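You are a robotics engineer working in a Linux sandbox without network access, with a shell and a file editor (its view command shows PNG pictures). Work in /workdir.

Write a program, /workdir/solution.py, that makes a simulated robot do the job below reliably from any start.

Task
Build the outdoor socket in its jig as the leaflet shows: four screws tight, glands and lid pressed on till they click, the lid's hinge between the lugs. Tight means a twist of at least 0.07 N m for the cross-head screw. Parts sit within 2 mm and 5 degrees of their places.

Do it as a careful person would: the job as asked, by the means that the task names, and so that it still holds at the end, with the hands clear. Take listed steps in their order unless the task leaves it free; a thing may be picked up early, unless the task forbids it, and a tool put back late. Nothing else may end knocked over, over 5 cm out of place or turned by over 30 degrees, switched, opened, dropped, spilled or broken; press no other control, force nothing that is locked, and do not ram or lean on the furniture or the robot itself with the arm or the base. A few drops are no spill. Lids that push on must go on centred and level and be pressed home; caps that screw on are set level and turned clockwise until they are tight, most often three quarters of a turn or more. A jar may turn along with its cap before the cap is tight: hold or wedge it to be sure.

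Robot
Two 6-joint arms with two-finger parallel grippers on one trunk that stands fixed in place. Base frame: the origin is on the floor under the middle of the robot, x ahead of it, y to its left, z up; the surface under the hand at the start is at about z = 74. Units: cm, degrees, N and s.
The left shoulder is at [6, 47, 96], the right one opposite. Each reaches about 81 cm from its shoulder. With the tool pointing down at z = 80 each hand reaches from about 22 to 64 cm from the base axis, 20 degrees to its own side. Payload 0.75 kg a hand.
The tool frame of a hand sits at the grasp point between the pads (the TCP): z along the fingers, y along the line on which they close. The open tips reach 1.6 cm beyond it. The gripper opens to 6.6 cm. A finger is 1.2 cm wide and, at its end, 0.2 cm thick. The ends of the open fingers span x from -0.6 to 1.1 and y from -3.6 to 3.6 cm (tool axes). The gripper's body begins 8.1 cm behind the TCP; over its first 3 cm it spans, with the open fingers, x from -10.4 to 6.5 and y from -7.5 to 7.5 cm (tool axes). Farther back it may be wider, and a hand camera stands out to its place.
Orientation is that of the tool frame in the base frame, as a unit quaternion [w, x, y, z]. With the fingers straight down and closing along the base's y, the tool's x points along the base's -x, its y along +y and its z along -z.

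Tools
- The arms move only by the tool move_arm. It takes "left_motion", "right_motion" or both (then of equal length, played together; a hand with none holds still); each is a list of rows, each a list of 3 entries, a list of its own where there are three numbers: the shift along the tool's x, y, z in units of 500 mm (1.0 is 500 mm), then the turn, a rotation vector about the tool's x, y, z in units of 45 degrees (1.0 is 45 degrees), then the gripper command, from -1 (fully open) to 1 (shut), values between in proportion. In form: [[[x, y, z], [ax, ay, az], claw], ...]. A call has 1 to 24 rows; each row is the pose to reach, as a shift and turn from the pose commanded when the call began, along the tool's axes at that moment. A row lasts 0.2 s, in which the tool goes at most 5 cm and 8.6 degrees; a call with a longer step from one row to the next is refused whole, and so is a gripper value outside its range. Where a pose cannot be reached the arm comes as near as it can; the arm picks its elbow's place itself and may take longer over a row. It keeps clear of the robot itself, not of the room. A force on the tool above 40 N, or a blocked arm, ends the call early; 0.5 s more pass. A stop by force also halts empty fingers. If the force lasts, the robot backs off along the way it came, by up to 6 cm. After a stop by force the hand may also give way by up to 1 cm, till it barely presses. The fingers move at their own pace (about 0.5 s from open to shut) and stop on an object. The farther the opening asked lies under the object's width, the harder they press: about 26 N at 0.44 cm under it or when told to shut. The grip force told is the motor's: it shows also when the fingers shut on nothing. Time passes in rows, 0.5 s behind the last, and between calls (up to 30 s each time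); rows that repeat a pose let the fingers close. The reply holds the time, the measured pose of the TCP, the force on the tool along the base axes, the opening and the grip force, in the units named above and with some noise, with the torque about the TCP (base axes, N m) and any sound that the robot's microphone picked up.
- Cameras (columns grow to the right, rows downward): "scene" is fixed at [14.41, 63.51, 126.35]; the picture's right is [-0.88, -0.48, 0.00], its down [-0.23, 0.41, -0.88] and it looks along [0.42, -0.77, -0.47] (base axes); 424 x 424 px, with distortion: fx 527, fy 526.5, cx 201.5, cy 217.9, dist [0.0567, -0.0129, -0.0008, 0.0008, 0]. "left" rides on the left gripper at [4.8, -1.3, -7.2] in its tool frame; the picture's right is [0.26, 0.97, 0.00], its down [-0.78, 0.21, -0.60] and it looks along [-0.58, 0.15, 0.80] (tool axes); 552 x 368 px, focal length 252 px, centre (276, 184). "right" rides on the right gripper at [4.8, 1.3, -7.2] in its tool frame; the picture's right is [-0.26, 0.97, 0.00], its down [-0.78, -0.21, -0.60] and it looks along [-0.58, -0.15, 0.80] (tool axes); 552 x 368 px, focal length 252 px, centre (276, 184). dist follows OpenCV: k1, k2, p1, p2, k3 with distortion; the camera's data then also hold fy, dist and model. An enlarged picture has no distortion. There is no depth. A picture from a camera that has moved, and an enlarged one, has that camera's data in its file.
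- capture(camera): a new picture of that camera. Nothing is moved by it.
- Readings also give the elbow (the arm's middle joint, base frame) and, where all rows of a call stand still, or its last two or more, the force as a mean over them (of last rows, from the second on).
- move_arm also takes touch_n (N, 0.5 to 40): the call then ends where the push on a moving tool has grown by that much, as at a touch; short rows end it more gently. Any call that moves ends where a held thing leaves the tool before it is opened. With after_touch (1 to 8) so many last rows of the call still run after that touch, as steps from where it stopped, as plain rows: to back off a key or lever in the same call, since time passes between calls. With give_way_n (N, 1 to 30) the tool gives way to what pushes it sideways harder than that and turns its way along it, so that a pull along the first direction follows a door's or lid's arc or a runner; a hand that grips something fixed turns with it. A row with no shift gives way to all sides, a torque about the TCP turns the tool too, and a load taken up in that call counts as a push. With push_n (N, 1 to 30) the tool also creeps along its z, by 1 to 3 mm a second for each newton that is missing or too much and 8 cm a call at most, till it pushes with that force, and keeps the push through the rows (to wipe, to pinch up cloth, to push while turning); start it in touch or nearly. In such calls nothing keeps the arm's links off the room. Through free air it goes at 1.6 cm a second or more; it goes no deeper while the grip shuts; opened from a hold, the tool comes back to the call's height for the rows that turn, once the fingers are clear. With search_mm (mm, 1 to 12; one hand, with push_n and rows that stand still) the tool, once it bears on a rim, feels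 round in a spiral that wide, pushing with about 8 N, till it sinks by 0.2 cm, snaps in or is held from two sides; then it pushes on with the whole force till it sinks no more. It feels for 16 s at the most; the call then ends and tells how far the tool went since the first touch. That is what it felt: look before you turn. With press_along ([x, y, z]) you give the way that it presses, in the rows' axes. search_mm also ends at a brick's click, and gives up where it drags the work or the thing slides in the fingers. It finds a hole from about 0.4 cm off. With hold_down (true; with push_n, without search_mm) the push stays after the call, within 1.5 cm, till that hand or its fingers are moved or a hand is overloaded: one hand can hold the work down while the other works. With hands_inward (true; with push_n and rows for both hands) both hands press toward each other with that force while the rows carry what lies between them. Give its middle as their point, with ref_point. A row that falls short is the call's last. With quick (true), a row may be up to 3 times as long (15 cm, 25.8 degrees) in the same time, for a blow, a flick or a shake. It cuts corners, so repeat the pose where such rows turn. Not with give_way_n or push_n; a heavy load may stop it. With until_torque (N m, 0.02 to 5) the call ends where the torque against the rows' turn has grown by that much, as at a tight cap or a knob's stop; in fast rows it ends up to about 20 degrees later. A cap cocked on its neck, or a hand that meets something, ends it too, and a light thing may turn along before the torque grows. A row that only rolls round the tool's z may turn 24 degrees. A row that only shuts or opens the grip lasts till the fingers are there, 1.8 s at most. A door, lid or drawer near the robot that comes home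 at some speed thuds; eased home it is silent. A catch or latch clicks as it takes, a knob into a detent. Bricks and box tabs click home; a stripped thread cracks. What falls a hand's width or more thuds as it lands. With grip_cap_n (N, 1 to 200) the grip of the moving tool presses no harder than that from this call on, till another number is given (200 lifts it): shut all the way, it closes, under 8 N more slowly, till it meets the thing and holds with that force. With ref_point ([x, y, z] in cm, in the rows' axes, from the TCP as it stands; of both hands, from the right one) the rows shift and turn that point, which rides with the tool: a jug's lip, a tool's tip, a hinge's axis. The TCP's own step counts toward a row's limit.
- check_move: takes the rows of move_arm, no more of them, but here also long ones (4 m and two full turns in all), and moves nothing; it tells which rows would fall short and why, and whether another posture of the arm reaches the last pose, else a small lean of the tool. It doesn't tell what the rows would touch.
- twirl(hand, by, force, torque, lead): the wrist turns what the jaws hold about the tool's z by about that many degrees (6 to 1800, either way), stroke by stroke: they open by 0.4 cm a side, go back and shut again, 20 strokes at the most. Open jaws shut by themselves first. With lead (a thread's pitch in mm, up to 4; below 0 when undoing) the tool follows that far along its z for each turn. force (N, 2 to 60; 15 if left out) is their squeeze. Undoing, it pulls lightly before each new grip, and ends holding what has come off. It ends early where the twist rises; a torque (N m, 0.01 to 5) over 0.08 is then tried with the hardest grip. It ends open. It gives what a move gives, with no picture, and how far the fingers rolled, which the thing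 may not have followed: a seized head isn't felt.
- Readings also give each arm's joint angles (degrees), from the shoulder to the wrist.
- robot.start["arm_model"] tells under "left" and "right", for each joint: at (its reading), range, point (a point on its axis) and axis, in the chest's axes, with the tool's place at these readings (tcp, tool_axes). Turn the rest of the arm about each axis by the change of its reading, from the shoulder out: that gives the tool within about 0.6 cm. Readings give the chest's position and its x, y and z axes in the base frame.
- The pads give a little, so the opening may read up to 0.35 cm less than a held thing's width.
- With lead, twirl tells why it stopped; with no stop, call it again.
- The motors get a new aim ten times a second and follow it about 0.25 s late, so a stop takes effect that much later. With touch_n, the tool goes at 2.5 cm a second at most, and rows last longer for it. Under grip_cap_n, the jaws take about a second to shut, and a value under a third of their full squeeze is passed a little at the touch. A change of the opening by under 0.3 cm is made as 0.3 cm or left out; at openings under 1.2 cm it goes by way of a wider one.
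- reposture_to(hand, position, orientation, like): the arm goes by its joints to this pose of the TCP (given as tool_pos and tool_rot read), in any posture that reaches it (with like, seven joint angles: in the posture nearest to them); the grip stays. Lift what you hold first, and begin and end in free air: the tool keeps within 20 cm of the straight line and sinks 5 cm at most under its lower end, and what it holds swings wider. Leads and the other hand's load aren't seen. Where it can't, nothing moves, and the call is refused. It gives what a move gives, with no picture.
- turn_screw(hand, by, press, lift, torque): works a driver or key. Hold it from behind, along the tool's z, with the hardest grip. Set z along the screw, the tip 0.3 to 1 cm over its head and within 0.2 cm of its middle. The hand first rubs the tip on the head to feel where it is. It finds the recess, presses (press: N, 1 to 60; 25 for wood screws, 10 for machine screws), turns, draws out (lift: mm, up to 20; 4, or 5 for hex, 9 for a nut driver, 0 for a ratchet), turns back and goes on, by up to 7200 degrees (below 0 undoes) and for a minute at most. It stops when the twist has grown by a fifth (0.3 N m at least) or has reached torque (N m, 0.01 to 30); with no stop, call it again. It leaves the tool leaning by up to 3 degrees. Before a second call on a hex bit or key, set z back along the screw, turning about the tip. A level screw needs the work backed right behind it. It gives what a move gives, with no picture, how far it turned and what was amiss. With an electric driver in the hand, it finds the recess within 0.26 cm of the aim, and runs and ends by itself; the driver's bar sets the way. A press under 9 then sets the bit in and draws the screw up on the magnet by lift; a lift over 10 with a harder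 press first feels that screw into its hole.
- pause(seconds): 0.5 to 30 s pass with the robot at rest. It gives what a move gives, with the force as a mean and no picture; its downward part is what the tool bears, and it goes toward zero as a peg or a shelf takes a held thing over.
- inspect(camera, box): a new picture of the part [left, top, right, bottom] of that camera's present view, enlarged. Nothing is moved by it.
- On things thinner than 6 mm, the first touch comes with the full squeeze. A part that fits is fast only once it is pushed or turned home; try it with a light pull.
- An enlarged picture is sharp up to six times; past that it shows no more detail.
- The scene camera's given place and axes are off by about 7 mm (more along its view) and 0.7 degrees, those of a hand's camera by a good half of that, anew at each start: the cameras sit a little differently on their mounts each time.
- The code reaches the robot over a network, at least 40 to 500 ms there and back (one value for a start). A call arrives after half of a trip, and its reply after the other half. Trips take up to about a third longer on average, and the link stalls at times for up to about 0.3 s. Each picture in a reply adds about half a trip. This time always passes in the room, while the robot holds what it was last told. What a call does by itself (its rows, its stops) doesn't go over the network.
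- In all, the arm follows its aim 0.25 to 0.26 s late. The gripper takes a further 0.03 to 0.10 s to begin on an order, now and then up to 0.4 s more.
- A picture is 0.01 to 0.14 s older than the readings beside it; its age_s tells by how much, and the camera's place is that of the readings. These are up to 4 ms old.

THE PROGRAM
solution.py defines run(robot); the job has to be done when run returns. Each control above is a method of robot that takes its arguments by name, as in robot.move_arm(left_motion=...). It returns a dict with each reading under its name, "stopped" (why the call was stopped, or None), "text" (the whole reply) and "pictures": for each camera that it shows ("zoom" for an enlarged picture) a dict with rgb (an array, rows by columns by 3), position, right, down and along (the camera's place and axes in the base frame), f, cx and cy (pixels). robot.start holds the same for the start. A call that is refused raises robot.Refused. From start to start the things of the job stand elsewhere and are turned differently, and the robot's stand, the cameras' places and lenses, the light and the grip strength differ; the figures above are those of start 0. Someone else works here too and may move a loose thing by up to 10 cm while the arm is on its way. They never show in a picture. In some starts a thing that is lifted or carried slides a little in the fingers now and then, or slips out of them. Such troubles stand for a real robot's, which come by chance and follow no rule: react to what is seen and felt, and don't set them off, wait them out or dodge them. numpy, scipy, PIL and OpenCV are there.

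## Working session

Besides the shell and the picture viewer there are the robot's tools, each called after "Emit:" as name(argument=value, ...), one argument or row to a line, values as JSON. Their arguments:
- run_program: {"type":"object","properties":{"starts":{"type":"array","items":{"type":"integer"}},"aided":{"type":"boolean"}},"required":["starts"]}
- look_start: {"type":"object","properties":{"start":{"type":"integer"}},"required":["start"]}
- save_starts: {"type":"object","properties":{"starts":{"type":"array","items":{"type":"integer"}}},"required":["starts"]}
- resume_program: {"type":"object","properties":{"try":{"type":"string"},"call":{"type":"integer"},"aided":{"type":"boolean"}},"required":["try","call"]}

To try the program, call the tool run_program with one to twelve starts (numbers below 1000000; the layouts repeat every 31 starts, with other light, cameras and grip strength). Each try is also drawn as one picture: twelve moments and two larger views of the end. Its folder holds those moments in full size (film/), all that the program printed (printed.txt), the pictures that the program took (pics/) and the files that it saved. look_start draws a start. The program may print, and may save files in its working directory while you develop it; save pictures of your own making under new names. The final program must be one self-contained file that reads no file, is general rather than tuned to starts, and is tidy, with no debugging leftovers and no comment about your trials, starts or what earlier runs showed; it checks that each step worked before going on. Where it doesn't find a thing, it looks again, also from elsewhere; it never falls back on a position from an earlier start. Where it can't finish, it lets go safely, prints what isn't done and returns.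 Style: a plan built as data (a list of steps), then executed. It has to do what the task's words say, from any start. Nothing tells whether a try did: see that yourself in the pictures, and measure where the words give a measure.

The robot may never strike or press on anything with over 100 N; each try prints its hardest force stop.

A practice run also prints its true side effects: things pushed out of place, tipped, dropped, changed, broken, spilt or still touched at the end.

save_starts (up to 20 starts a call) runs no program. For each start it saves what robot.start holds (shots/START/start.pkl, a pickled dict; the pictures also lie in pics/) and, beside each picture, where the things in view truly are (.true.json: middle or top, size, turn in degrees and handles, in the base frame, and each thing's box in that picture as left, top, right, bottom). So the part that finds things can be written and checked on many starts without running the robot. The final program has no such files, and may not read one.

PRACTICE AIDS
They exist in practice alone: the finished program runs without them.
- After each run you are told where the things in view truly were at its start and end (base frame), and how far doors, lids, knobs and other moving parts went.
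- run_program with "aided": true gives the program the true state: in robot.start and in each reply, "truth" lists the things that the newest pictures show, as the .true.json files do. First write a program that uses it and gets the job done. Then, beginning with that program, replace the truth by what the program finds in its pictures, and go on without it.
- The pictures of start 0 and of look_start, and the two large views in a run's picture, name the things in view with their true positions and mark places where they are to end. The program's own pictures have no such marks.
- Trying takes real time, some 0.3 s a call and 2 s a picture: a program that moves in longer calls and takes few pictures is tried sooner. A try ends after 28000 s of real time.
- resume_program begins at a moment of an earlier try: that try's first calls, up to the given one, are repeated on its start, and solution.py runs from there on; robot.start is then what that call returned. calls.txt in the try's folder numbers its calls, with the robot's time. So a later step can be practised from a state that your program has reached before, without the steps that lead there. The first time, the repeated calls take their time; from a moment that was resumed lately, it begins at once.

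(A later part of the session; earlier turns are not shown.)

View /tmp/a.png

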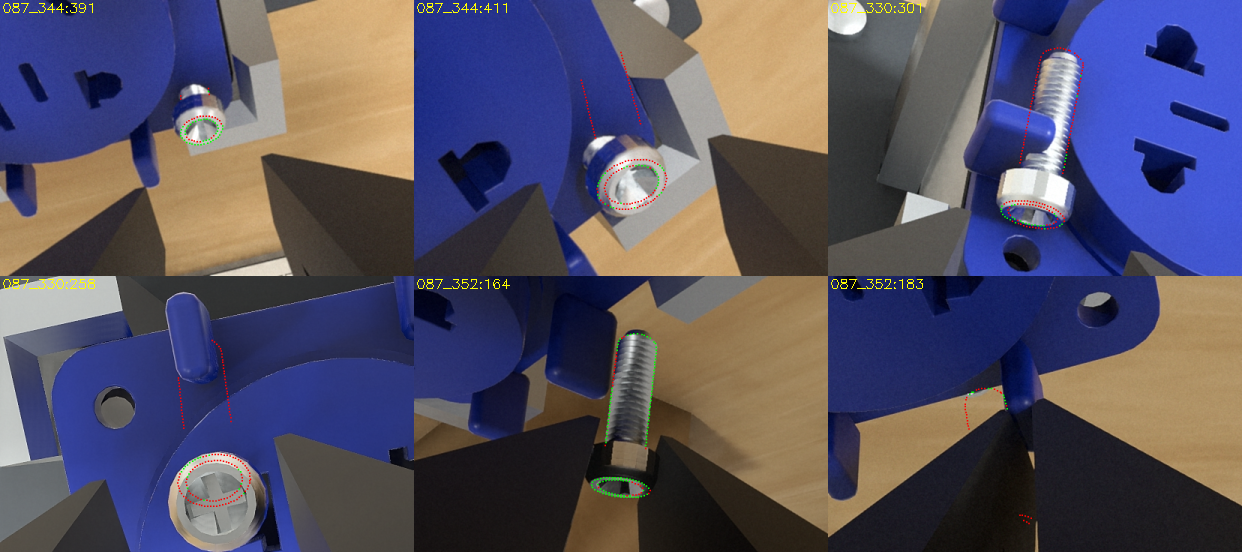

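```bash
cd /workdir && export OMP_NUM_THREADS=1 OPENBLAS_NUM_THREADS=1 && sed -n '/^STEP 9/,$p' runs/087_start352/dev.txt | awk '/\[539\] pick/,/TROUBLE/' | grep -v "chi\|bearing\|reach 0.2 d.*reach\|doubt" | awk '/swing/{print;next} /sees screw 1/{ if ($2==lp) next; lp=$2} {print}' | cut -c1-120 | head -60;  python3 dev/scr2.py 087_346 11 | cut -c1-105 | head -50
```

```text
[539] pick (True, 0.79, array([-0.  ,  0.01, -0.01,  0.06,  0.31,  0.36]))
  [543 p136] l sees jig 0.76 n542 reach 0.3 d [-0.01 -0.1   0.03] [-0.7  0.  -0. ]
  [544 p137] l sees screw hole 0.63 n66 reach 0.3 d [ 0.02 -0.02  0.01] [-0.  0. -0.]
  [545 p138] l sees screw 1 0.62 n74 reach 0.2 d [-0.16  0.05 -0.23] [ 4.4 -0.1 -2.1]
  swing 0.93 n139 ev 80 tilt 11
  [546 p139] l sees screw 1 0.94 n126 reach 0.2 d [ 0.01 -0.02 -0.01] [-0.   0.1 -0. ]
  [547 p140] l sees screw 1 0.94 n126 reach 0.2 d [ 0.01 -0.02 -0.01] [ 0.  0. -0.]
  [548 p141] l sees screw hole 0.61 n64 reach 0.2 d [ 0.09 -0.03  0.12] [-0.1 -0.1  0. ]
  line up [-0.63  0.27  0.93] [-2.1 10.7 -1.5]
[554] settle (array([ 0.03, -0.05, -0.01]), array([-0.13,  0.02, -0.05]))
  [555 p142] l sees screw 1 0.91 n127 reach 0.2 d [-0.01  0.01  0.01] [ 0.3 -0.3  0. ]
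  [556 p143] l sees screw hole 0.59 n65 reach 0.2 d [-0.02  0.11 -0.15] [ 0.  -0.1  0. ]
  line up [ 0.26 -0.46  0.01] [ 0.1 -0.3 -0. ]
[562] settle (array([ 0.09,  0.02, -0.05]), array([ 0.44, -0.29,  0.1 ]))
  [563 p144] l sees screw 1 0.92 n128 reach 0.2 d [-0.02  0.03  0.04] [ 0.5 -0.5  0. ]
  [564 p145] l sees screw hole 0.54 n63 reach 0.2 d [ 0.   -0.02 -0.01] [ 0.3 -0.   0. ]
  line up [ 0.1   0.09 -0.01] [ 0.9 -0.8  0.1]
[570] settle (array([-0.07, -0.03, -0.02]), array([0.06, 0.15, 0.2 ]))
  [571 p146] l sees screw 1 0.91 n126 reach 0.2 d [-0.05  0.05  0.03] [ 0.6 -0.6  0. ]
  [572 p147] l sees screw hole 0.55 n62 reach 0.2 d [ 0.01 -0.01  0.02] [-0. -0. -0.]
  line up [-0.15  0.11  0.01] [ 0.6 -0.5  0.2]
[573] settle (array([ 0.02, -0.02,  0.05]), array([-0.19,  0.13,  0.08]))
  [574 p148] l sees screw 1 0.93 n126 reach 0.2 d [ 0. -0. -0.] [ 0.1 -0.1 -0. ]
  [575 p149] l sees screw hole 0.52 n64 reach 0.2 d [ 0.02 -0.02 -0.01] [ 0.2  0.  -0. ]
  line up [ 0.02 -0.03  0.05] [-0.2  0.   0.1]
   feel left 1.30 short 1.48 [ 0.02 -0.04  1.48] [ 0.8 -0.8 -0.1]
   feel left 1.05 short 1.30 [ 0.04 -0.09  1.3 ] [ 1.1 -1.  -0.3]
   feel left 0.80 short 1.27 [ 0.05 -0.1   1.27] [-0.8  0.6  2.3]
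   wriggle [0. 0. 0.] [0. 0. 0.] [-0.   -0.15  0.54] [-1.6  0.8  3.8]
   wriggle [0. 0. 0.] [0.   0.15 0.  ] [ 0.01 -0.11  0.51] [-1.5 -0.3  7.6]
   wriggle [-0.18 -0.08 -0.03] [-0.    0.13  0.  ] [ 0.03 -0.15  0.52] [-1.2  0.2  6.5]
   wriggle [-0.18 -0.08 -0.03] [-0.21  0.19  0.  ] [-0.25 -0.04  0.54] [ 2.9 -2.2  1.3]
   wriggle [0.18 0.08 0.03] [-0.07  0.08  0.  ] [-0.   -0.2   0.56] [-3.2  2.1  4.5]
   wriggle [0.18 0.08 0.03] [0.12 0.33 0.  ] [-0.02 -0.03  0.48] [-0.9 -1.2  7.4]
  [586 p150] l sees screw 1 0.47 n68 reach 0.2 d [ 0.09 -0.01 -0.19] [ 2.2  2.3 -0.7]
  swing 0.91 n169 ev 95 tilt 11
  [587 p151] l sees screw 1 0.89 n174 reach 0.2 d [ 0.01 -0.02 -0.  ] [-0.   0.1  0.1]
  [588 p152] l sees screw 1 0.91 n168 reach 0.2 d [-0.01  0.01  0.  ] [-0.1  0.   0.1]
  [589 p153] l sees screw hole 0.82 n39 reach 0.2 d [-0.02 -0.07  0.18] [-0.1 -0.1  0. ]
  line up [-0.17  0.27 -0.23] [-7.9 -7.8 -1. ]
[595] settle (array([-0.01, -0.02, -0.  ]), array([-0.02, -0.29, -0.22]))
  [596 p154] l sees screw 1 0.95 n169 reach 0.2 d [ 0.   -0.01 -0.  ] [ 0.2 -0.3  0.1]
  [597 p155] l sees screw hole 0.28 n67 reach 0.3 d [0.19 0.13 0.09] [0.1 0.  0. ]
  line up [ 0.01 -0.02 -0.01] [ 0.1 -0.6 -0.2]
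   feel left 1.24 short 1.17 [-0.04  0.04  1.17] [-0.4  0.7  0.4]
   feel left 0.99 short 1.15 [ 0.02 -0.02  1.15] [-0.9  1.3  1.7]
   feel left 0.74 short 1.19 [ 0.05 -0.05  1.19] [-0.4  0.5  2. ]
   wriggle [0. 0. 0.] [0. 0. 0.] [ 0.07 -0.24  0.44] [-2.9  2.7  2.5]
   wriggle [0. 0. 0.] [-0.07  0.24  0.  ] [0.04 0.11 0.43] [ 3.2 -4.3  0.1]
   wriggle [-0.18 -0.08 -0.02] [-0.06  0.07  0.  ] [0.08 0.   0.44] [-3.   3.4  1.2]
   wriggle [-0.18 -0.08 -0.02] [-0.31 -0.01  0.  ] [-0.07 -0.09  0.46] [ 4.  -3.9  0.5]
   wriggle [0.18 0.08 0.02] [-0.21  0.    0.  ] [-0.08 -0.03  0.43] [-3.2  2.2  2.9]
   wriggle [0.18 0.08 0.02] [0.04 0.11 0.  ] [0.48 0.15 0.46] [-2.7  2.5  0.9]
  [608 p156] l sees screw 1 0.49 n87 reach 0.2 d [-0.   -0.18 -0.23] [-3.7 -3.7 -2.3]
  swing 0.92 n228 ev 131 tilt 1
  [609 p157] l sees screw 1 0.93 n165 reach 0.2 d [-0.01  0.01  0.01] [-0.1 -0.1  0. ]
  [610 p158] l sees screw 1 0.93 n164 reach 0.2 d [-0.  0.  0.] [-0.1 -0.   0. ]
  [611 p159] l sees screw hole 0.00 n0 reach 0.3 d [ 0.05 -0.02  0.07] [-0.3 -0.3  0.2]
  line up [-0.07  0.2  -0.23] [ 1.  -0.2 -0.1]
[617] settle (array([-0.21, -0.06, -0.02]), array([-0.13,  0.31, -0.12]))
STEP 11 stand screw 3 in its hole
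[756] plan ('screw 3', (False,), 'right', 36, ([ 0. ,  0. , -0.4]), 'n', ([48.18, -2.37]), -112, ([ 0.59,
     3 fits, best p201 r 0.70 n140 ev49 at [ 41.8 -29.4  75. ]
   TRUE p202 [([41.7, -29.8, 78.3], 4)]
     0 fits, best p202 r 0.88 n213 ev113 at [ 41.7 -29.4  78.1]
[770] pick (True, 0.78, ([-0.05,  0.24, -0.14, -1.18,  4.18,  0.3 ]))
DROP screw 3 [ 45.93 -22.92  82.79]
   TRUE p205 [([45.6, -24.1, 75.2], 42)]
     37 fits, best p215 r 0.55 n38 ev8 at [46.8 -2.5 75.9]
[793] plan ('screw 3', (False,), 'right', 44, ([-0. ,  0. , -0.4]), 'n', ([48.18, -2.37]), 97, ([ 0.69, -
     2 fits, best p217 r 0.52 n193 ev34 at [ 46.2 -23.9  75.7]
[804] pick (False, 1.6, None)
     40 fits, best p230 r 0.13 n144 ev-32 at [44.1 -6.8 75.7]
[823] plan ('screw 3', (False,), 'right', 29, ([-0. ,  0. , -0.4]), 'n', ([48.18, -2.37]), 98, ([ 0.48,  
     2 fits, best p232 r 0.72 n206 ev77 at [ 45.9 -23.8  75.9]
[837] pick (False, 1.6, None)
     102 fits, best p268 r 0.43 n123 ev9 at [42.8 -4.3 81.3]
[889] plan ('screw 3', (False,), 'right', 22, ([ 0. ,  0. , -0.4]), 'n', ([48.18, -2.37]), 30, ([ 0.37,  
     2 fits, best p270 r 0.31 n197 ev-8 at [ 45.1 -23.7  75.6]
[895] pick (False, 1.6, None)
[896] plan ('screw 3', (False,), 'right', 36, ([ 0. , -0. , -0.4]), 'n', ([48.18, -2.37]), 30, ([ 0.59, -
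     4 fits, best p274 r 0.52 n160 ev27 at [ 44.7 -23.4  75.2]
[914] pick (False, 1.6, None)
   TRUE p276 [([45.8, -24.6, 75.1], 45)]
     27 fits, best p284 r 0.27 n130 ev-12 at [ 60.2 -18.4  81.4]
[933] plan ('screw 3', (False,), 'right', 52, ([-0.17,  0.06, -0.7 ]), 'n', ([31.75, -0.94]), -15, ([-0.3
     4 fits, best p288 r 0.40 n209 ev-33 at [ 61.9 -17.8  81.5]
[957] pick (False, 2.39, None)
     22 fits, best p296 r 0.19 n36 ev-6 at [58.7 -6.4 74.8]
[971] plan ('screw 3', (False,), 'right', 52, ([-0. ,  0. , -0.4]), 'n', ([48.18, -2.37]), 90, ([ 0.78, -
     1 fits, best p297 r 0.28 n127 ev-8 at [ 45.9 -24.3  75.4]
[976] pick (False, 1.56, None)
     12 fits, best p302 r 0.58 n96 ev22 at [ 45.9 -24.3  75.8]
[987] plan ('screw 3', (False,), 'right', 44, ([ 0. , -0. , -0.4]), 'n', ([48.18, -2.37]), 97, ([ 0.69, -
     3 fits, best p305 r 0.35 n209 ev0 at [ 45.9 -24.7  75.8]
[1003] pick (False, 1.6, None)
     136 fits, best p352 r 0.48 n87 ev12 at [52.  -9.5 80.7]
[1072] plan ('screw 3', (False,), 'right', 15, ([ 0. , -0. , -0.4]), 'n', ([48.18, -2.37]), 112, ([ 0.25,
     2 fits, best p354 r 0.68 n245 ev81 at [ 45.9 -24.3  75.9]
[1085] pick (False, 1.6, None)
     212 fits, best p431 r 0.19 n92 ev-15 at [ 47.5 -10.7  76.1]
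TROUBLE in 11 stand screw 3 in its hole : could not find the screw 3
     20 fits, best p438 r 0.23 n63 ev-8 at [44.5 -3.2 76.3]
[1214] plan ('screw 3', (False,), 'right', 22, ([-0. , -0. , -0.4]), 'n', ([48.18, -2.37]), 112, ([ 0.37,
     2 fits, best p440 r 0.62 n207 ev55 at [ 46.  -24.3  75.8]
[1224] pick (False, 1.6, None)
     20 fits, best p447 r 0.41 n130 ev8 at [ 54.4 -11.9  77.6]
[1235] plan ('screw 3', (False,), 'right', 29, ([-0. , -0. , -0.4]), 'n', ([48.18, -2.37]), 83, ([ 0.48, 
     2 fits, best p449 r 0.63 n205 ev58 at [ 46.2 -24.4  75.9]
[1245] pick (False, 1.6, None)
```

```bash
cd /workdir; wc -l src/*.py; cat src/85_job.py
```

```text
    98 src/10_geom.py
   144 src/20_shape.py
   232 src/30_vision.py
   151 src/40_parts.py
   374 src/50_arm.py
   380 src/60_cell.py
   417 src/70_eyes.py
   216 src/80_hands.py
   144 src/83_driver.py
   448 src/85_job.py
    21 src/88_plan.py
    22 src/90_run.py
  2647 total

# ---------------------------------------------------------------- the job

# Strokes to and fro across a hole.
SEEKING = np.vstack([[0, 0], ring(0.18, 5)[[0, 2, 4, 1, 3]], ring(0.35, 7)[[0, 3, 6, 2, 5, 1, 4]]])
# Places along the foot of the terminal strip where it may be pushed, each with the direction that it faces.
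SHOVES = [(s * np.array(p), s * out) for s in (-1, 1)
          for p, out in (((1.7, 0, 0), X), ((-1.1, 0.8, 0), Y), ((0, 0.8, 0), Y), ((1.1, 0.8, 0), Y))]


class Job(Driving):
    """The steps of the leaflet."""

    errand = None
    retried = False
    shoves = 0

    def calibrate_cameras(self):
        for arm in self.arms:
            self.calibrate(arm)

    def calibrate_arms(self):
        """Finds the jig and looks at it from several places."""
        self.search([self.jig])
        for side, position, heading, lean in LOOKOUTS:
            arm, T = getattr(self, side), pose(position, pointing(heading, lean))
            if self.in_view(arm, self.jig, T) > 0.7 and blur(arm.doubt(self.jig.T, arm.solve(T))) > 0.2:
                self.travel(arm, T)
                self.locate(arm, self.jig)

    def survey(self):
        self.search(self.things[:8])

    def put_away(self, arm):
        if arm.held is self.driver:
            self.stow_driver()
        elif arm.held:
            self.put_down(arm)

    def fetch(self, part, aside=False, goals=()):
        """Gets a part into a hand that can take it to its seat or a goal, or else puts it `aside`.

        Gives the arm, the grip and the pose to bring it to.
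        """
        for arm in self.arms:
            if arm.held is not part:
                self.put_away(arm)
        arm = self.holder(part)
        self.retried = bool(arm) and not self.retried
        if arm:
            self.travel(arm, arm.lifted)
            self.regard(arm, 0.3, 4)
            if not self.retried:
                self.put_down(arm)
                if part.T is not None:
                    part.lose()
        for _ in range(14):
            if not self.holder(part):
                loose = [t for t in self.placed(part) if t in (self.box, self.strip, self.insert, self.lid)]
                self.search([self.carrier(part), *self.review([t for t in loose if not t.fixed])])
                self.errand = self.plan(part, aside, goals)
                if not self.errand and goals:
                    break
                if not self.errand:
                    self.make_way(part)
                    continue
                if not self.pick(self.errand[0], part, self.errand[1]):
                    continue
            arm, grip, goal, last = self.errand
            if not last:
                self.set_down(arm, grip, goal)
            if last or aside:
                return arm, grip, goal
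        raise Trouble('could not get hold of the ' + part.name)

    def make_way(self, part):
        """Puts aside what keeps the hands from a part or its seat, or else rakes the part out of its corner."""
        for other in (self.strip, self.gasket, self.insert, self.lid):
            if other is not part and other.T is not None and not other.fixed:
                T, other.T = other.T, None
                helps = self.plan(part)
                other.T = T
                if helps and self.plan(other, True):
                    self.fetch(other, True)
                    return
        seats = part.alike(self.jig.T @ part.seat)
        if self.carrier(part) is not part or not self.choices(part, part.grips, seats, True):
            raise Trouble('there is no way to bring the %s to its place' % part.name)
        if part in self.screws and part.losses < 2:            # it is easily mistaken: look again first
            part.lose()
            raise Trouble('no hand gets at ' + part.name)
        self.rake(part)
        self.stow_driver()

    def sight_jig(self, arm, goal):
        """Unless the arm is known well in that posture, corrects it from one nearby in which the jig shows well."""
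        def merit(T):
            q = arm.solve(T, goal, spare=1)
            if q is None or self.room(self.balls(arm, q, arm.width), self.placed()) < 1.5:
                return -np.inf
            return min(self.in_view(arm, self.jig, T), 0.6) - 0.006 * arm.apart(q, goal)

        shifts = itertools.product((-8, -4, -2, 0, 2, 4), range(-8, 9, 4), (0, 3, 7))
        views = [pose(shift) @ arm.tool(goal) for shift in shifts]
        for T in sorted(views, key=merit, reverse=True)[:4]:
            print('  doubt %.2f' % blur(arm.doubt(self.jig.T, goal)))  # DEV
            if blur(arm.doubt(self.jig.T, goal)) > 0.16 and merit(T) > -np.inf:
                self.travel(arm, arm.solve(T, goal))
                if not self.locate(arm, self.jig):
                    arm.forget()

    def check_grip(self, arm, T):
        """Makes sure that the held part has not turned so far in the grip that the hand would meet something at T."""
        q = arm.solve(T, arm.q)
        if q is not None and arm.held is not self.driver:
            balls = self.balls(arm, q, arm.width, False)
            if self.room(balls[balls[:, 3] > 0], self.placed()) < -0.7:
                self.retried = True
                raise Trouble('the %s has turned in the fingers' % arm.held.name)

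    def line_up(self, arm, seat, height, reference, within=0.08):
        """Brings the held part to rest on the axis of its seat, that far from it."""
        part, way, place = arm.held, -seat[:3, 2], inv(reference.T) @ seat
        for attempt in range(6):
            self.regard(arm)
            if not self.locate(arm, reference) and reference is not self.bore and blur(arm.doubt(seat)) > 0.2:
                raise Trouble('the %s does not show' % reference.name)
            T, point = reference.T @ place @ pose(Z * height) @ inv(arm.grip), apply(arm.grip, Z * part.shape.low[2])
            print('  line up', arm.off(T, point).round(2), rotvec(arm.T @ inv(T)).round(1))  # DEV
            self.check_grip(arm, T)
            square = norm(rotvec(arm.T @ inv(T))) < 1.2 + attempt / 5
            if square and arm.near(T, way, point, within * 1.2 + attempt ** 2 / 100, 0.25):
                return T, point
            arm.settle(T, way, point, within * (1 + attempt / 4))
        raise Trouble('the %s cannot be lined up' % part.name)

    def bring(self, part):
        """Fetches a part and holds it before its seat."""
        arm, grip, seat = self.fetch(part)
        poses = [seat @ pose(Z * height) @ inv(arm.grip) for height in (part.lift, grip.drop)]
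        self.check_grip(arm, poses[1])
        way = arm.through(poses)
        if way is not None:
            self.sight_jig(arm, way[0])
        self.travel(arm, *poses)
        return arm, grip, seat

    def leave(self, arm, grip, seat, away=4.0):
        """Lets go of a part at its seat and backs off."""
        part = self.release(arm, grip.loose)
        part.T, part.fixed = seat, True
        arm.go(pose(seat[:3, 2] * away) @ arm.T, step=0.6, rest=2)
        arm.jaws(OPEN)

    def sits(self, arm, part, seat):
        """Looks whether a part lies in its seat, and notes where it is.  None if it does not show."""
        if not self.locate(arm, self.jig):
            return None
        pic = self.snap(arm, apply(part.T, part.shape.points), 1.0)
        if part in self.screws:
            fit, enough = self.match(arm, pic, part, [seat], 0.2, spread(0.15, 0.02, 6, 4), STANDING_SCREW), 0.47
            if fit.score < enough:                             # it may have stuck higher up in its hole
                stuck, enough = pose(Z * 0.8) @ seat, 0.6
                fit = self.match(arm, pic, part, [stuck], 0.4, spread(0.3, 0.1, 6, 6), STANDING_SCREW)
        else:
            fit, enough = self.match(arm, pic, part, [part.T], 0.6, spread(0.3, 0.3, 6, 4)), min(part.sure, 0.55)
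        if fit.score < enough or fit.count < 60:
            return None
        seen = arm.T @ arm.camera @ fit.T
        sight = (seen - arm.T @ arm.camera)[:3, 3]
        misjudged = np.clip((seat - seen)[:3, 3] @ unit(sight), *np.array([-0.0008, 0.0008]) * (sight @ sight))
        off = untwist(inv(seat) @ pose(misjudged * unit(sight)) @ seen)
        print('  misfit', part.name, off)  # DEV
        part.fixed = all(np.less([norm(off[:2]), abs(off[2]), norm(off[3:])], part.misfit))
        part.T, part.askew = seat if part.fixed else seen, not part.fixed
        return part.fixed

    def verify(self, part):
        """Makes sure that a part lies in its seat; in doubt, from other sides too.  The strip need only be near it."""
        seat, seen = part.T, False
        for arm, q in [(self.errand[0], None), *self.viewpoints(part.middle, 18)]:
            if q is not None:
                self.travel(arm, q)
            seen |= self.sits(arm, part, seat) is not None
            if seen and (part.fixed or part is self.strip):
                return
        if not seen:
            part.lose(fallen=True)
        raise Trouble('the %s does not sit right' % part.name)

    def fit(self, part, seat_it):
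        """Brings a part, seats it in its own way and makes sure of it.  The jig is then known by the big ones too."""
        if not part.fixed:
            seat_it(*self.bring(part))
        self.verify(part)
        if part in (self.box, self.gasket, self.insert):
            self.jig.hold(self.jig.holds + [(part, inv(self.jig.T) @ part.T)])

    @staticmethod
    def work_in(arm, seat, point, depth, step=0.2):
        """Brings the held part along its seat's axis to `depth` of it, wriggling it where it catches."""
        T, way, strokes, arm.heard = seat @ inv(arm.grip), -seat[:3, 2], SEEKING @ seat[:3, :2].T, ''
        for _ in range(3):
            short = arm.feel(T, way, 0.3, point, 4, step)
            aim = max(short - 0.6, 0)
            if short > depth and not arm.wriggle(pose(-way * aim) @ T, way, point, strokes, max(depth - aim, 0.3), 3):
                break
            if -arm.off(T, point) @ way < depth:
                return
        arm.go(pose(-way * arm.held.lift) @ T, step=0.4)
        raise Trouble('the %s does not go in' % arm.held.name)

    def press_home(self, arm, way, point, forces):
        """Pushes ever harder till there is a click."""
        T = arm.T
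        for force in forces:
            arm.push([way * force * k for k in (0.7, 0.85, 1)], point, T)
            print('   press', force, arm.off(T, point).round(2), arm.force.round(1))  # DEV
            if 'snap' in arm.heard:
                break
        arm.push([way * force * k for k in (0.6, 0.3, 0)], point, arm.T)
        return 'snap' in arm.heard

    def poke(self, arm, spot):
        """Presses down on a spot under the hand with the shut fingers till there is a click."""
        point = min((TIP + X * x for x in (-0.48, 0.48)), key=lambda p: apply(arm.T, p)[2])
        T = pose(spot - apply(arm.T, point)) @ arm.T
        arm.jaws(0)
        arm.settle(pose(Z * 0.9) @ T, point=point, within=0.15)
        arm.feel(T, -Z, 0.3, point)
        clicked = self.press_home(arm, -Z, point, (10, 15, 20, 25, 30, 34))
        arm.go(pose(Z * 4) @ T, step=0.6, rest=2)
        arm.jaws(OPEN)
        return clicked

    def seat_box(self, arm, grip, seat):
        _, point = self.line_up(arm, seat, 5.9, self.jig, 0.1)
        self.work_in(arm, seat, point, 0.4, step=0.4)
        self.leave(arm, grip, seat)

    def lay_strip(self, arm, grip, seat):
        """Lets the strip go over its pocket: lower down the fingers have no room to open."""
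        self.line_up(arm, seat, 4.0, self.jig, 0.12)
        self.line_up(arm, seat, grip.drop, self.jig, 0.04)
        self.leave(arm, grip, seat, 5.0)

    def strip_astray(self):
        """How far the strip is turned from its seat if it is in the box, as it is if it vanished there; else None."""
        strip, seat = self.strip, self.jig.T @ self.strip.seat
        if self.holder(strip) or not self.box.fixed:
            return None
        try:
            self.search([strip])
        except Missing:
            if norm((strip.last_seen - seat[:3, 3])[:2]) > 12:
                raise
            return 180
        if norm((strip.middle - seat[:3, 3])[:2]) < 3:
            return min(norm(rotvec(inv(T) @ strip.T)) for T in strip.alike(seat))
        return None

    def empty_box(self):
        """Takes the box out of the jig and tips the strip out of it, low over the table."""
        box, strip = self.box, self.strip
        self.detach(box)
        box.fixed, self.shoves = False, 0
        strip.T, strip.last_seen, strip.fallen, strip.losses = None, box.middle, True, 0
        tipped = [pose(Z * 2.5) @ box.resting(128 * axis) for axis in (X, Y)]
        arm, _, T = self.fetch(box, goals=[T for relay in self.relays(box, tipped) for T in box.alike(relay)])
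        tool = T @ inv(arm.grip)
        self.travel(arm, pose(Z * 3) @ tool, tool)
        arm.go(tool, rest=8)
        strip.T = flat(*apply(T, Z * BOX_HEIGHT)[:2], TABLE)
        arm.go(pose(Z * 3) @ tool)
        self.put_down(arm)
        strip.lose()

    def place_strip(self):
        """Gets the strip into its pocket.  If it has come to lie in the box the wrong way, it is first tipped out."""
        if self.holder(self.box):
            self.put_down(self.holder(self.box))
        astray = self.strip_astray()
        if astray is not None and (astray > 40 or self.shoves > 20):
            self.empty_box()
            astray = None
        if self.box not in dict(self.jig.holds):
            self.fit(self.box, self.seat_box)
        if astray is None:
            self.fit(self.strip, self.lay_strip)
        if not self.strip.fixed:
            self.nudge_strip()

    def nudge_strip(self):
        """Pushes the strip, which has caught on the rim of its pocket, with the driver's bit till it drops in."""
        def tool(tip, z):
            return pose(apply(seat, np.r_[np.clip(tip[:2], -2.25, 2.25), z]), upright) @ inv(arm.grip)

        strip = self.strip
        seat = min(strip.alike(self.jig.T @ strip.seat), key=lambda T: norm(rotvec(inv(T) @ strip.T)))
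        arm = self.holder(self.driver) or self.take_driver()
        upright, _ = self.stance(arm, seat[:3, 3])
        self.travel(arm, tool(X, 7.5))
        for k in range(12):
            self.regard(arm)
            if self.sits(arm, strip, seat):
                break
            self.shoves += 1
            now = inv(seat) @ strip.T
            spot, out = max(SHOVES, key=lambda s: (apply(now, s[0]) - s[0]) @ (s[1] * (1, 1.6, 0) + 0.5 * Z))
            over = max((apply(now, spot) - spot) @ out, 0)
            touch = apply(now, spot + Z) + 0.28 * out
            start, end = touch + 0.3 * out, touch - (over + 0.06 + 0.01 * k) * out
            print('  shove', spot, 'over %.2f' % over, start.round(2), end.round(2))  # DEV
            tip = arm.grip[:3, 3]
            arm.go(tool(start, 3.2), rest=2)
            arm.settle(tool(start, 2.3), point=tip, within=0.1)
            arm.go(tool(start, 0.75), step=0.3, rest=2)
            print('   down', arm.off(tool(start, 0.75), tip).round(2), arm.force)  # DEV
            arm.go(tool(end, 0.75), step=0.08, rest=2)
            print('   end', arm.off(tool(end, 0.75), tip).round(2), arm.force)  # DEV
            arm.go(tool(start, 0.9), step=0.2)
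            arm.go(tool(start, 3.2), step=0.5, rest=2)
        arm.go(tool(X, 3.2))
        arm.go(tool(X, 7.5), rest=2)
        if not strip.fixed:
            raise Trouble('the terminal strip does not drop into its pocket')

    def press_in(self, gland):
        if gland.fixed:
            return
        arm, grip, seat = self.bring(gland)
        _, point = self.line_up(arm, seat, 1.2, self.jig, 0.06)
        self.work_in(arm, seat, point, 0.6)
        if not self.press_home(arm, -seat[:3, 2], point, (10, 14, 18, 22, 26)):
            arm.go(seat @ pose(Z * gland.lift) @ inv(arm.grip), step=0.4)
            raise Trouble('the %s did not click' % gland.name)
        self.leave(arm, grip, seat, gland.lift)

    def seat_gasket(self, arm, grip, seat):
        self.line_up(arm, seat, 1.3, self.jig, 0.12)
        self.line_up(arm, seat, grip.drop, self.jig, 0.06)
        self.leave(arm, grip, seat)

    def seat_insert(self, arm, grip, seat):
        self.line_up(arm, seat, 3.5, self.jig, 0.2)
        _, point = self.line_up(arm, seat, 2.0, self.jig, 0.05)
        self.work_in(arm, seat, point, 0.9)
        self.leave(arm, grip, seat)

    def holds_screw_well(self, arm, grip):
        """Whether the screw shows in the fingers, and has not swung far from where the grip should hold it."""
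        return max(self.regard_screw(arm), angle_between(arm.grip[:3, 2], grip.T[2, :3])) < 30 and self.regard(arm)

    def seat_screw(self, arm, grip, seat):
        """A screw pivots easily in the fingers: its tip is only rubbed sideways, and lifted to go ahead or back."""
        self.hole.T = pose(seat[:3, 3] - Z * 0.8)
        self.locate(arm, self.jig)
        self.locate(arm, self.hole, 0.15)
        for k, ahead in enumerate((0.04, 0.04, 0.14, -0.06, 0.22, -0.14)):
            if (k or arm.held.fallen or arm.held.askew) and not self.holds_screw_well(arm, grip):
                self.retried = True
                break
            aim = self.hole.T[:3, 3] + ahead * unit(arm.T[:3, 2] * (1, 1, 0)) + 0.8 * Z
            above, point = self.line_up(arm, pose(aim, seat), 1.5, self.hole, 0.04)
            T = pose(-Z * 1.5) @ arm.adopt(above, -Z, point)
            short = arm.feel(T, -Z, 0.0, point, force=2.0, step=0.25)
            if short > 0.9 and arm.wriggle(pose(Z * 0.72) @ T, -Z, point, np.outer((0, -0.2, 0.2), T[:3, 1]), 0.18, 2):
                short = arm.feel(T, -Z, 0.0, point, force=2.0, step=0.25)
            strokes = at_height(0.8 * SEEKING[:6], 0)
            sunk = short < 0.32 or short < 0.9 and arm.wriggle(T, -Z, point, strokes, min(short - 0.18, 0.3), 2)
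            if sunk and self.regard_screw(arm) < 50:
                self.leave(arm, grip, seat)
                return
            arm.go(pose(Z * 1.8) @ T, step=0.4, rest=2)
        raise Trouble('%s does not go into its hole' % arm.held.name)

    def drive(self, screw):
        """Runs a screw in till the driver's clutch clicks."""
        arm = self.holder(self.driver) or self.take_driver()
        hole = apply(self.jig.T, screw.seat[:3, 3])
        head, _ = self.stance(arm, hole)
        self.travel(arm, pose(Z * 2) @ head @ inv(arm.grip))
        if self.locate(arm, self.jig) and self.locate(arm, screw, 0.2):
            head[:2, 3] += np.clip(screw.T[:3, 3] - hole, -0.08, 0.08)[:2]
        _, tip = self.line_up(arm, head, 0.6, self.jig, 0.15)
        T = head @ inv(arm.grip)
        for _ in range(4):
            arm.settle(pose(-Z * 0.1) @ T, point=tip, within=0.08, depth=0.15)
            if arm.feel(T, -Z, 1.0, tip, force=1.5) < -0.15 and arm.near(T, Z, tip, 0.27, 1.0):    # in the recess
                break
        arm.heard, forces = '', np.linspace(2, 12, 5)
        for _ in range(8):
            arm.push([-Z * force for force in forces], tip, pose(Z * arm.off(T, tip)[2]) @ T, rest=10)
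            forces = [12]
            if 'click' in arm.heard:
                break
        sunk = arm.near(pose(-Z * 0.8) @ T, Z, tip, 0.3, 0.25)
        print('   drive', arm.off(T, tip), arm.force)  # DEV
        arm.push([-Z * 6, -Z * 2], tip)
        unwound = arm.T @ arm.grip @ turned(Z * 3) @ inv(arm.grip)
        arm.go(unwound, step=0.3, rest=2)
        arm.go(pose(Z * 1.8) @ unwound, step=0.25, rest=2)
        if 'click' not in arm.heard or not sunk:
            raise Trouble('%s did not run in tight' % screw.name)
        screw.T = pose(hole - Z * 0.43)

    def stow_driver(self):
        arm = self.holder(self.driver)
        if not arm:
            return
        self.bore.T = self.block.T
        mouth, _ = self.stance(arm, self.bore.T[:3, 3], -Z * BORE_DEPTH, yaw_of(self.block.T) + np.arange(-15, 16, 3))
        for aside in (0, 1.5, -1.5, 3):
            self.travel(arm, mouth @ pose((abs(aside), aside, 2.5)) @ inv(arm.grip))
            self.regard(arm)
            if self.locate(arm, self.bore, 1.2):
                break
        else:
            raise Trouble('the hole in the tool block does not show')
        _, tip = self.line_up(arm, pose(self.bore.T[:3, 3], mouth), 0.8, self.bore, 0.12)
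        self.work_in(arm, pose(self.bore.T[:3, 3] - Z * BORE_DEPTH, mouth), tip, 0.9, step=0.4)
        arm.sag -= arm.give(arm.q, -Z * DRIVER_WEIGHT, TIP)
        arm.push([np.zeros(3)])
        self.release(arm, OPEN)
        self.driver.T = pose(self.bore.T[:3, 3] - Z * BORE_DEPTH, levelled(self.driver.T))
        self.driver.askew = True
        arm.go(arm.T @ pose(-Z * 7), rest=2)

    def seat_lid(self, arm, grip, seat):
        self.line_up(arm, seat, 1.8, self.jig, 0.15)
        _, point = self.line_up(arm, seat, 0.9, self.jig, 0.05)
        self.work_in(arm, seat, point, 0.37)
        self.leave(arm, grip, seat)
        self.lid.fixed = False
        if 'snap' not in arm.heard and not self.poke(arm, apply(seat, Z * 0.95)):
            raise Trouble('the lid did not click')
        self.lid.fixed = True

    def clear_hands(self):
        for arm in self.arms:
            self.park(arm)

    def give_up(self):
        """Puts down what the hands hold and takes them clear."""
        for arm in self.arms:
            with contextlib.suppress(Trouble, self.robot.Refused):
                self.put_away(arm)
                self.park(arm)
```

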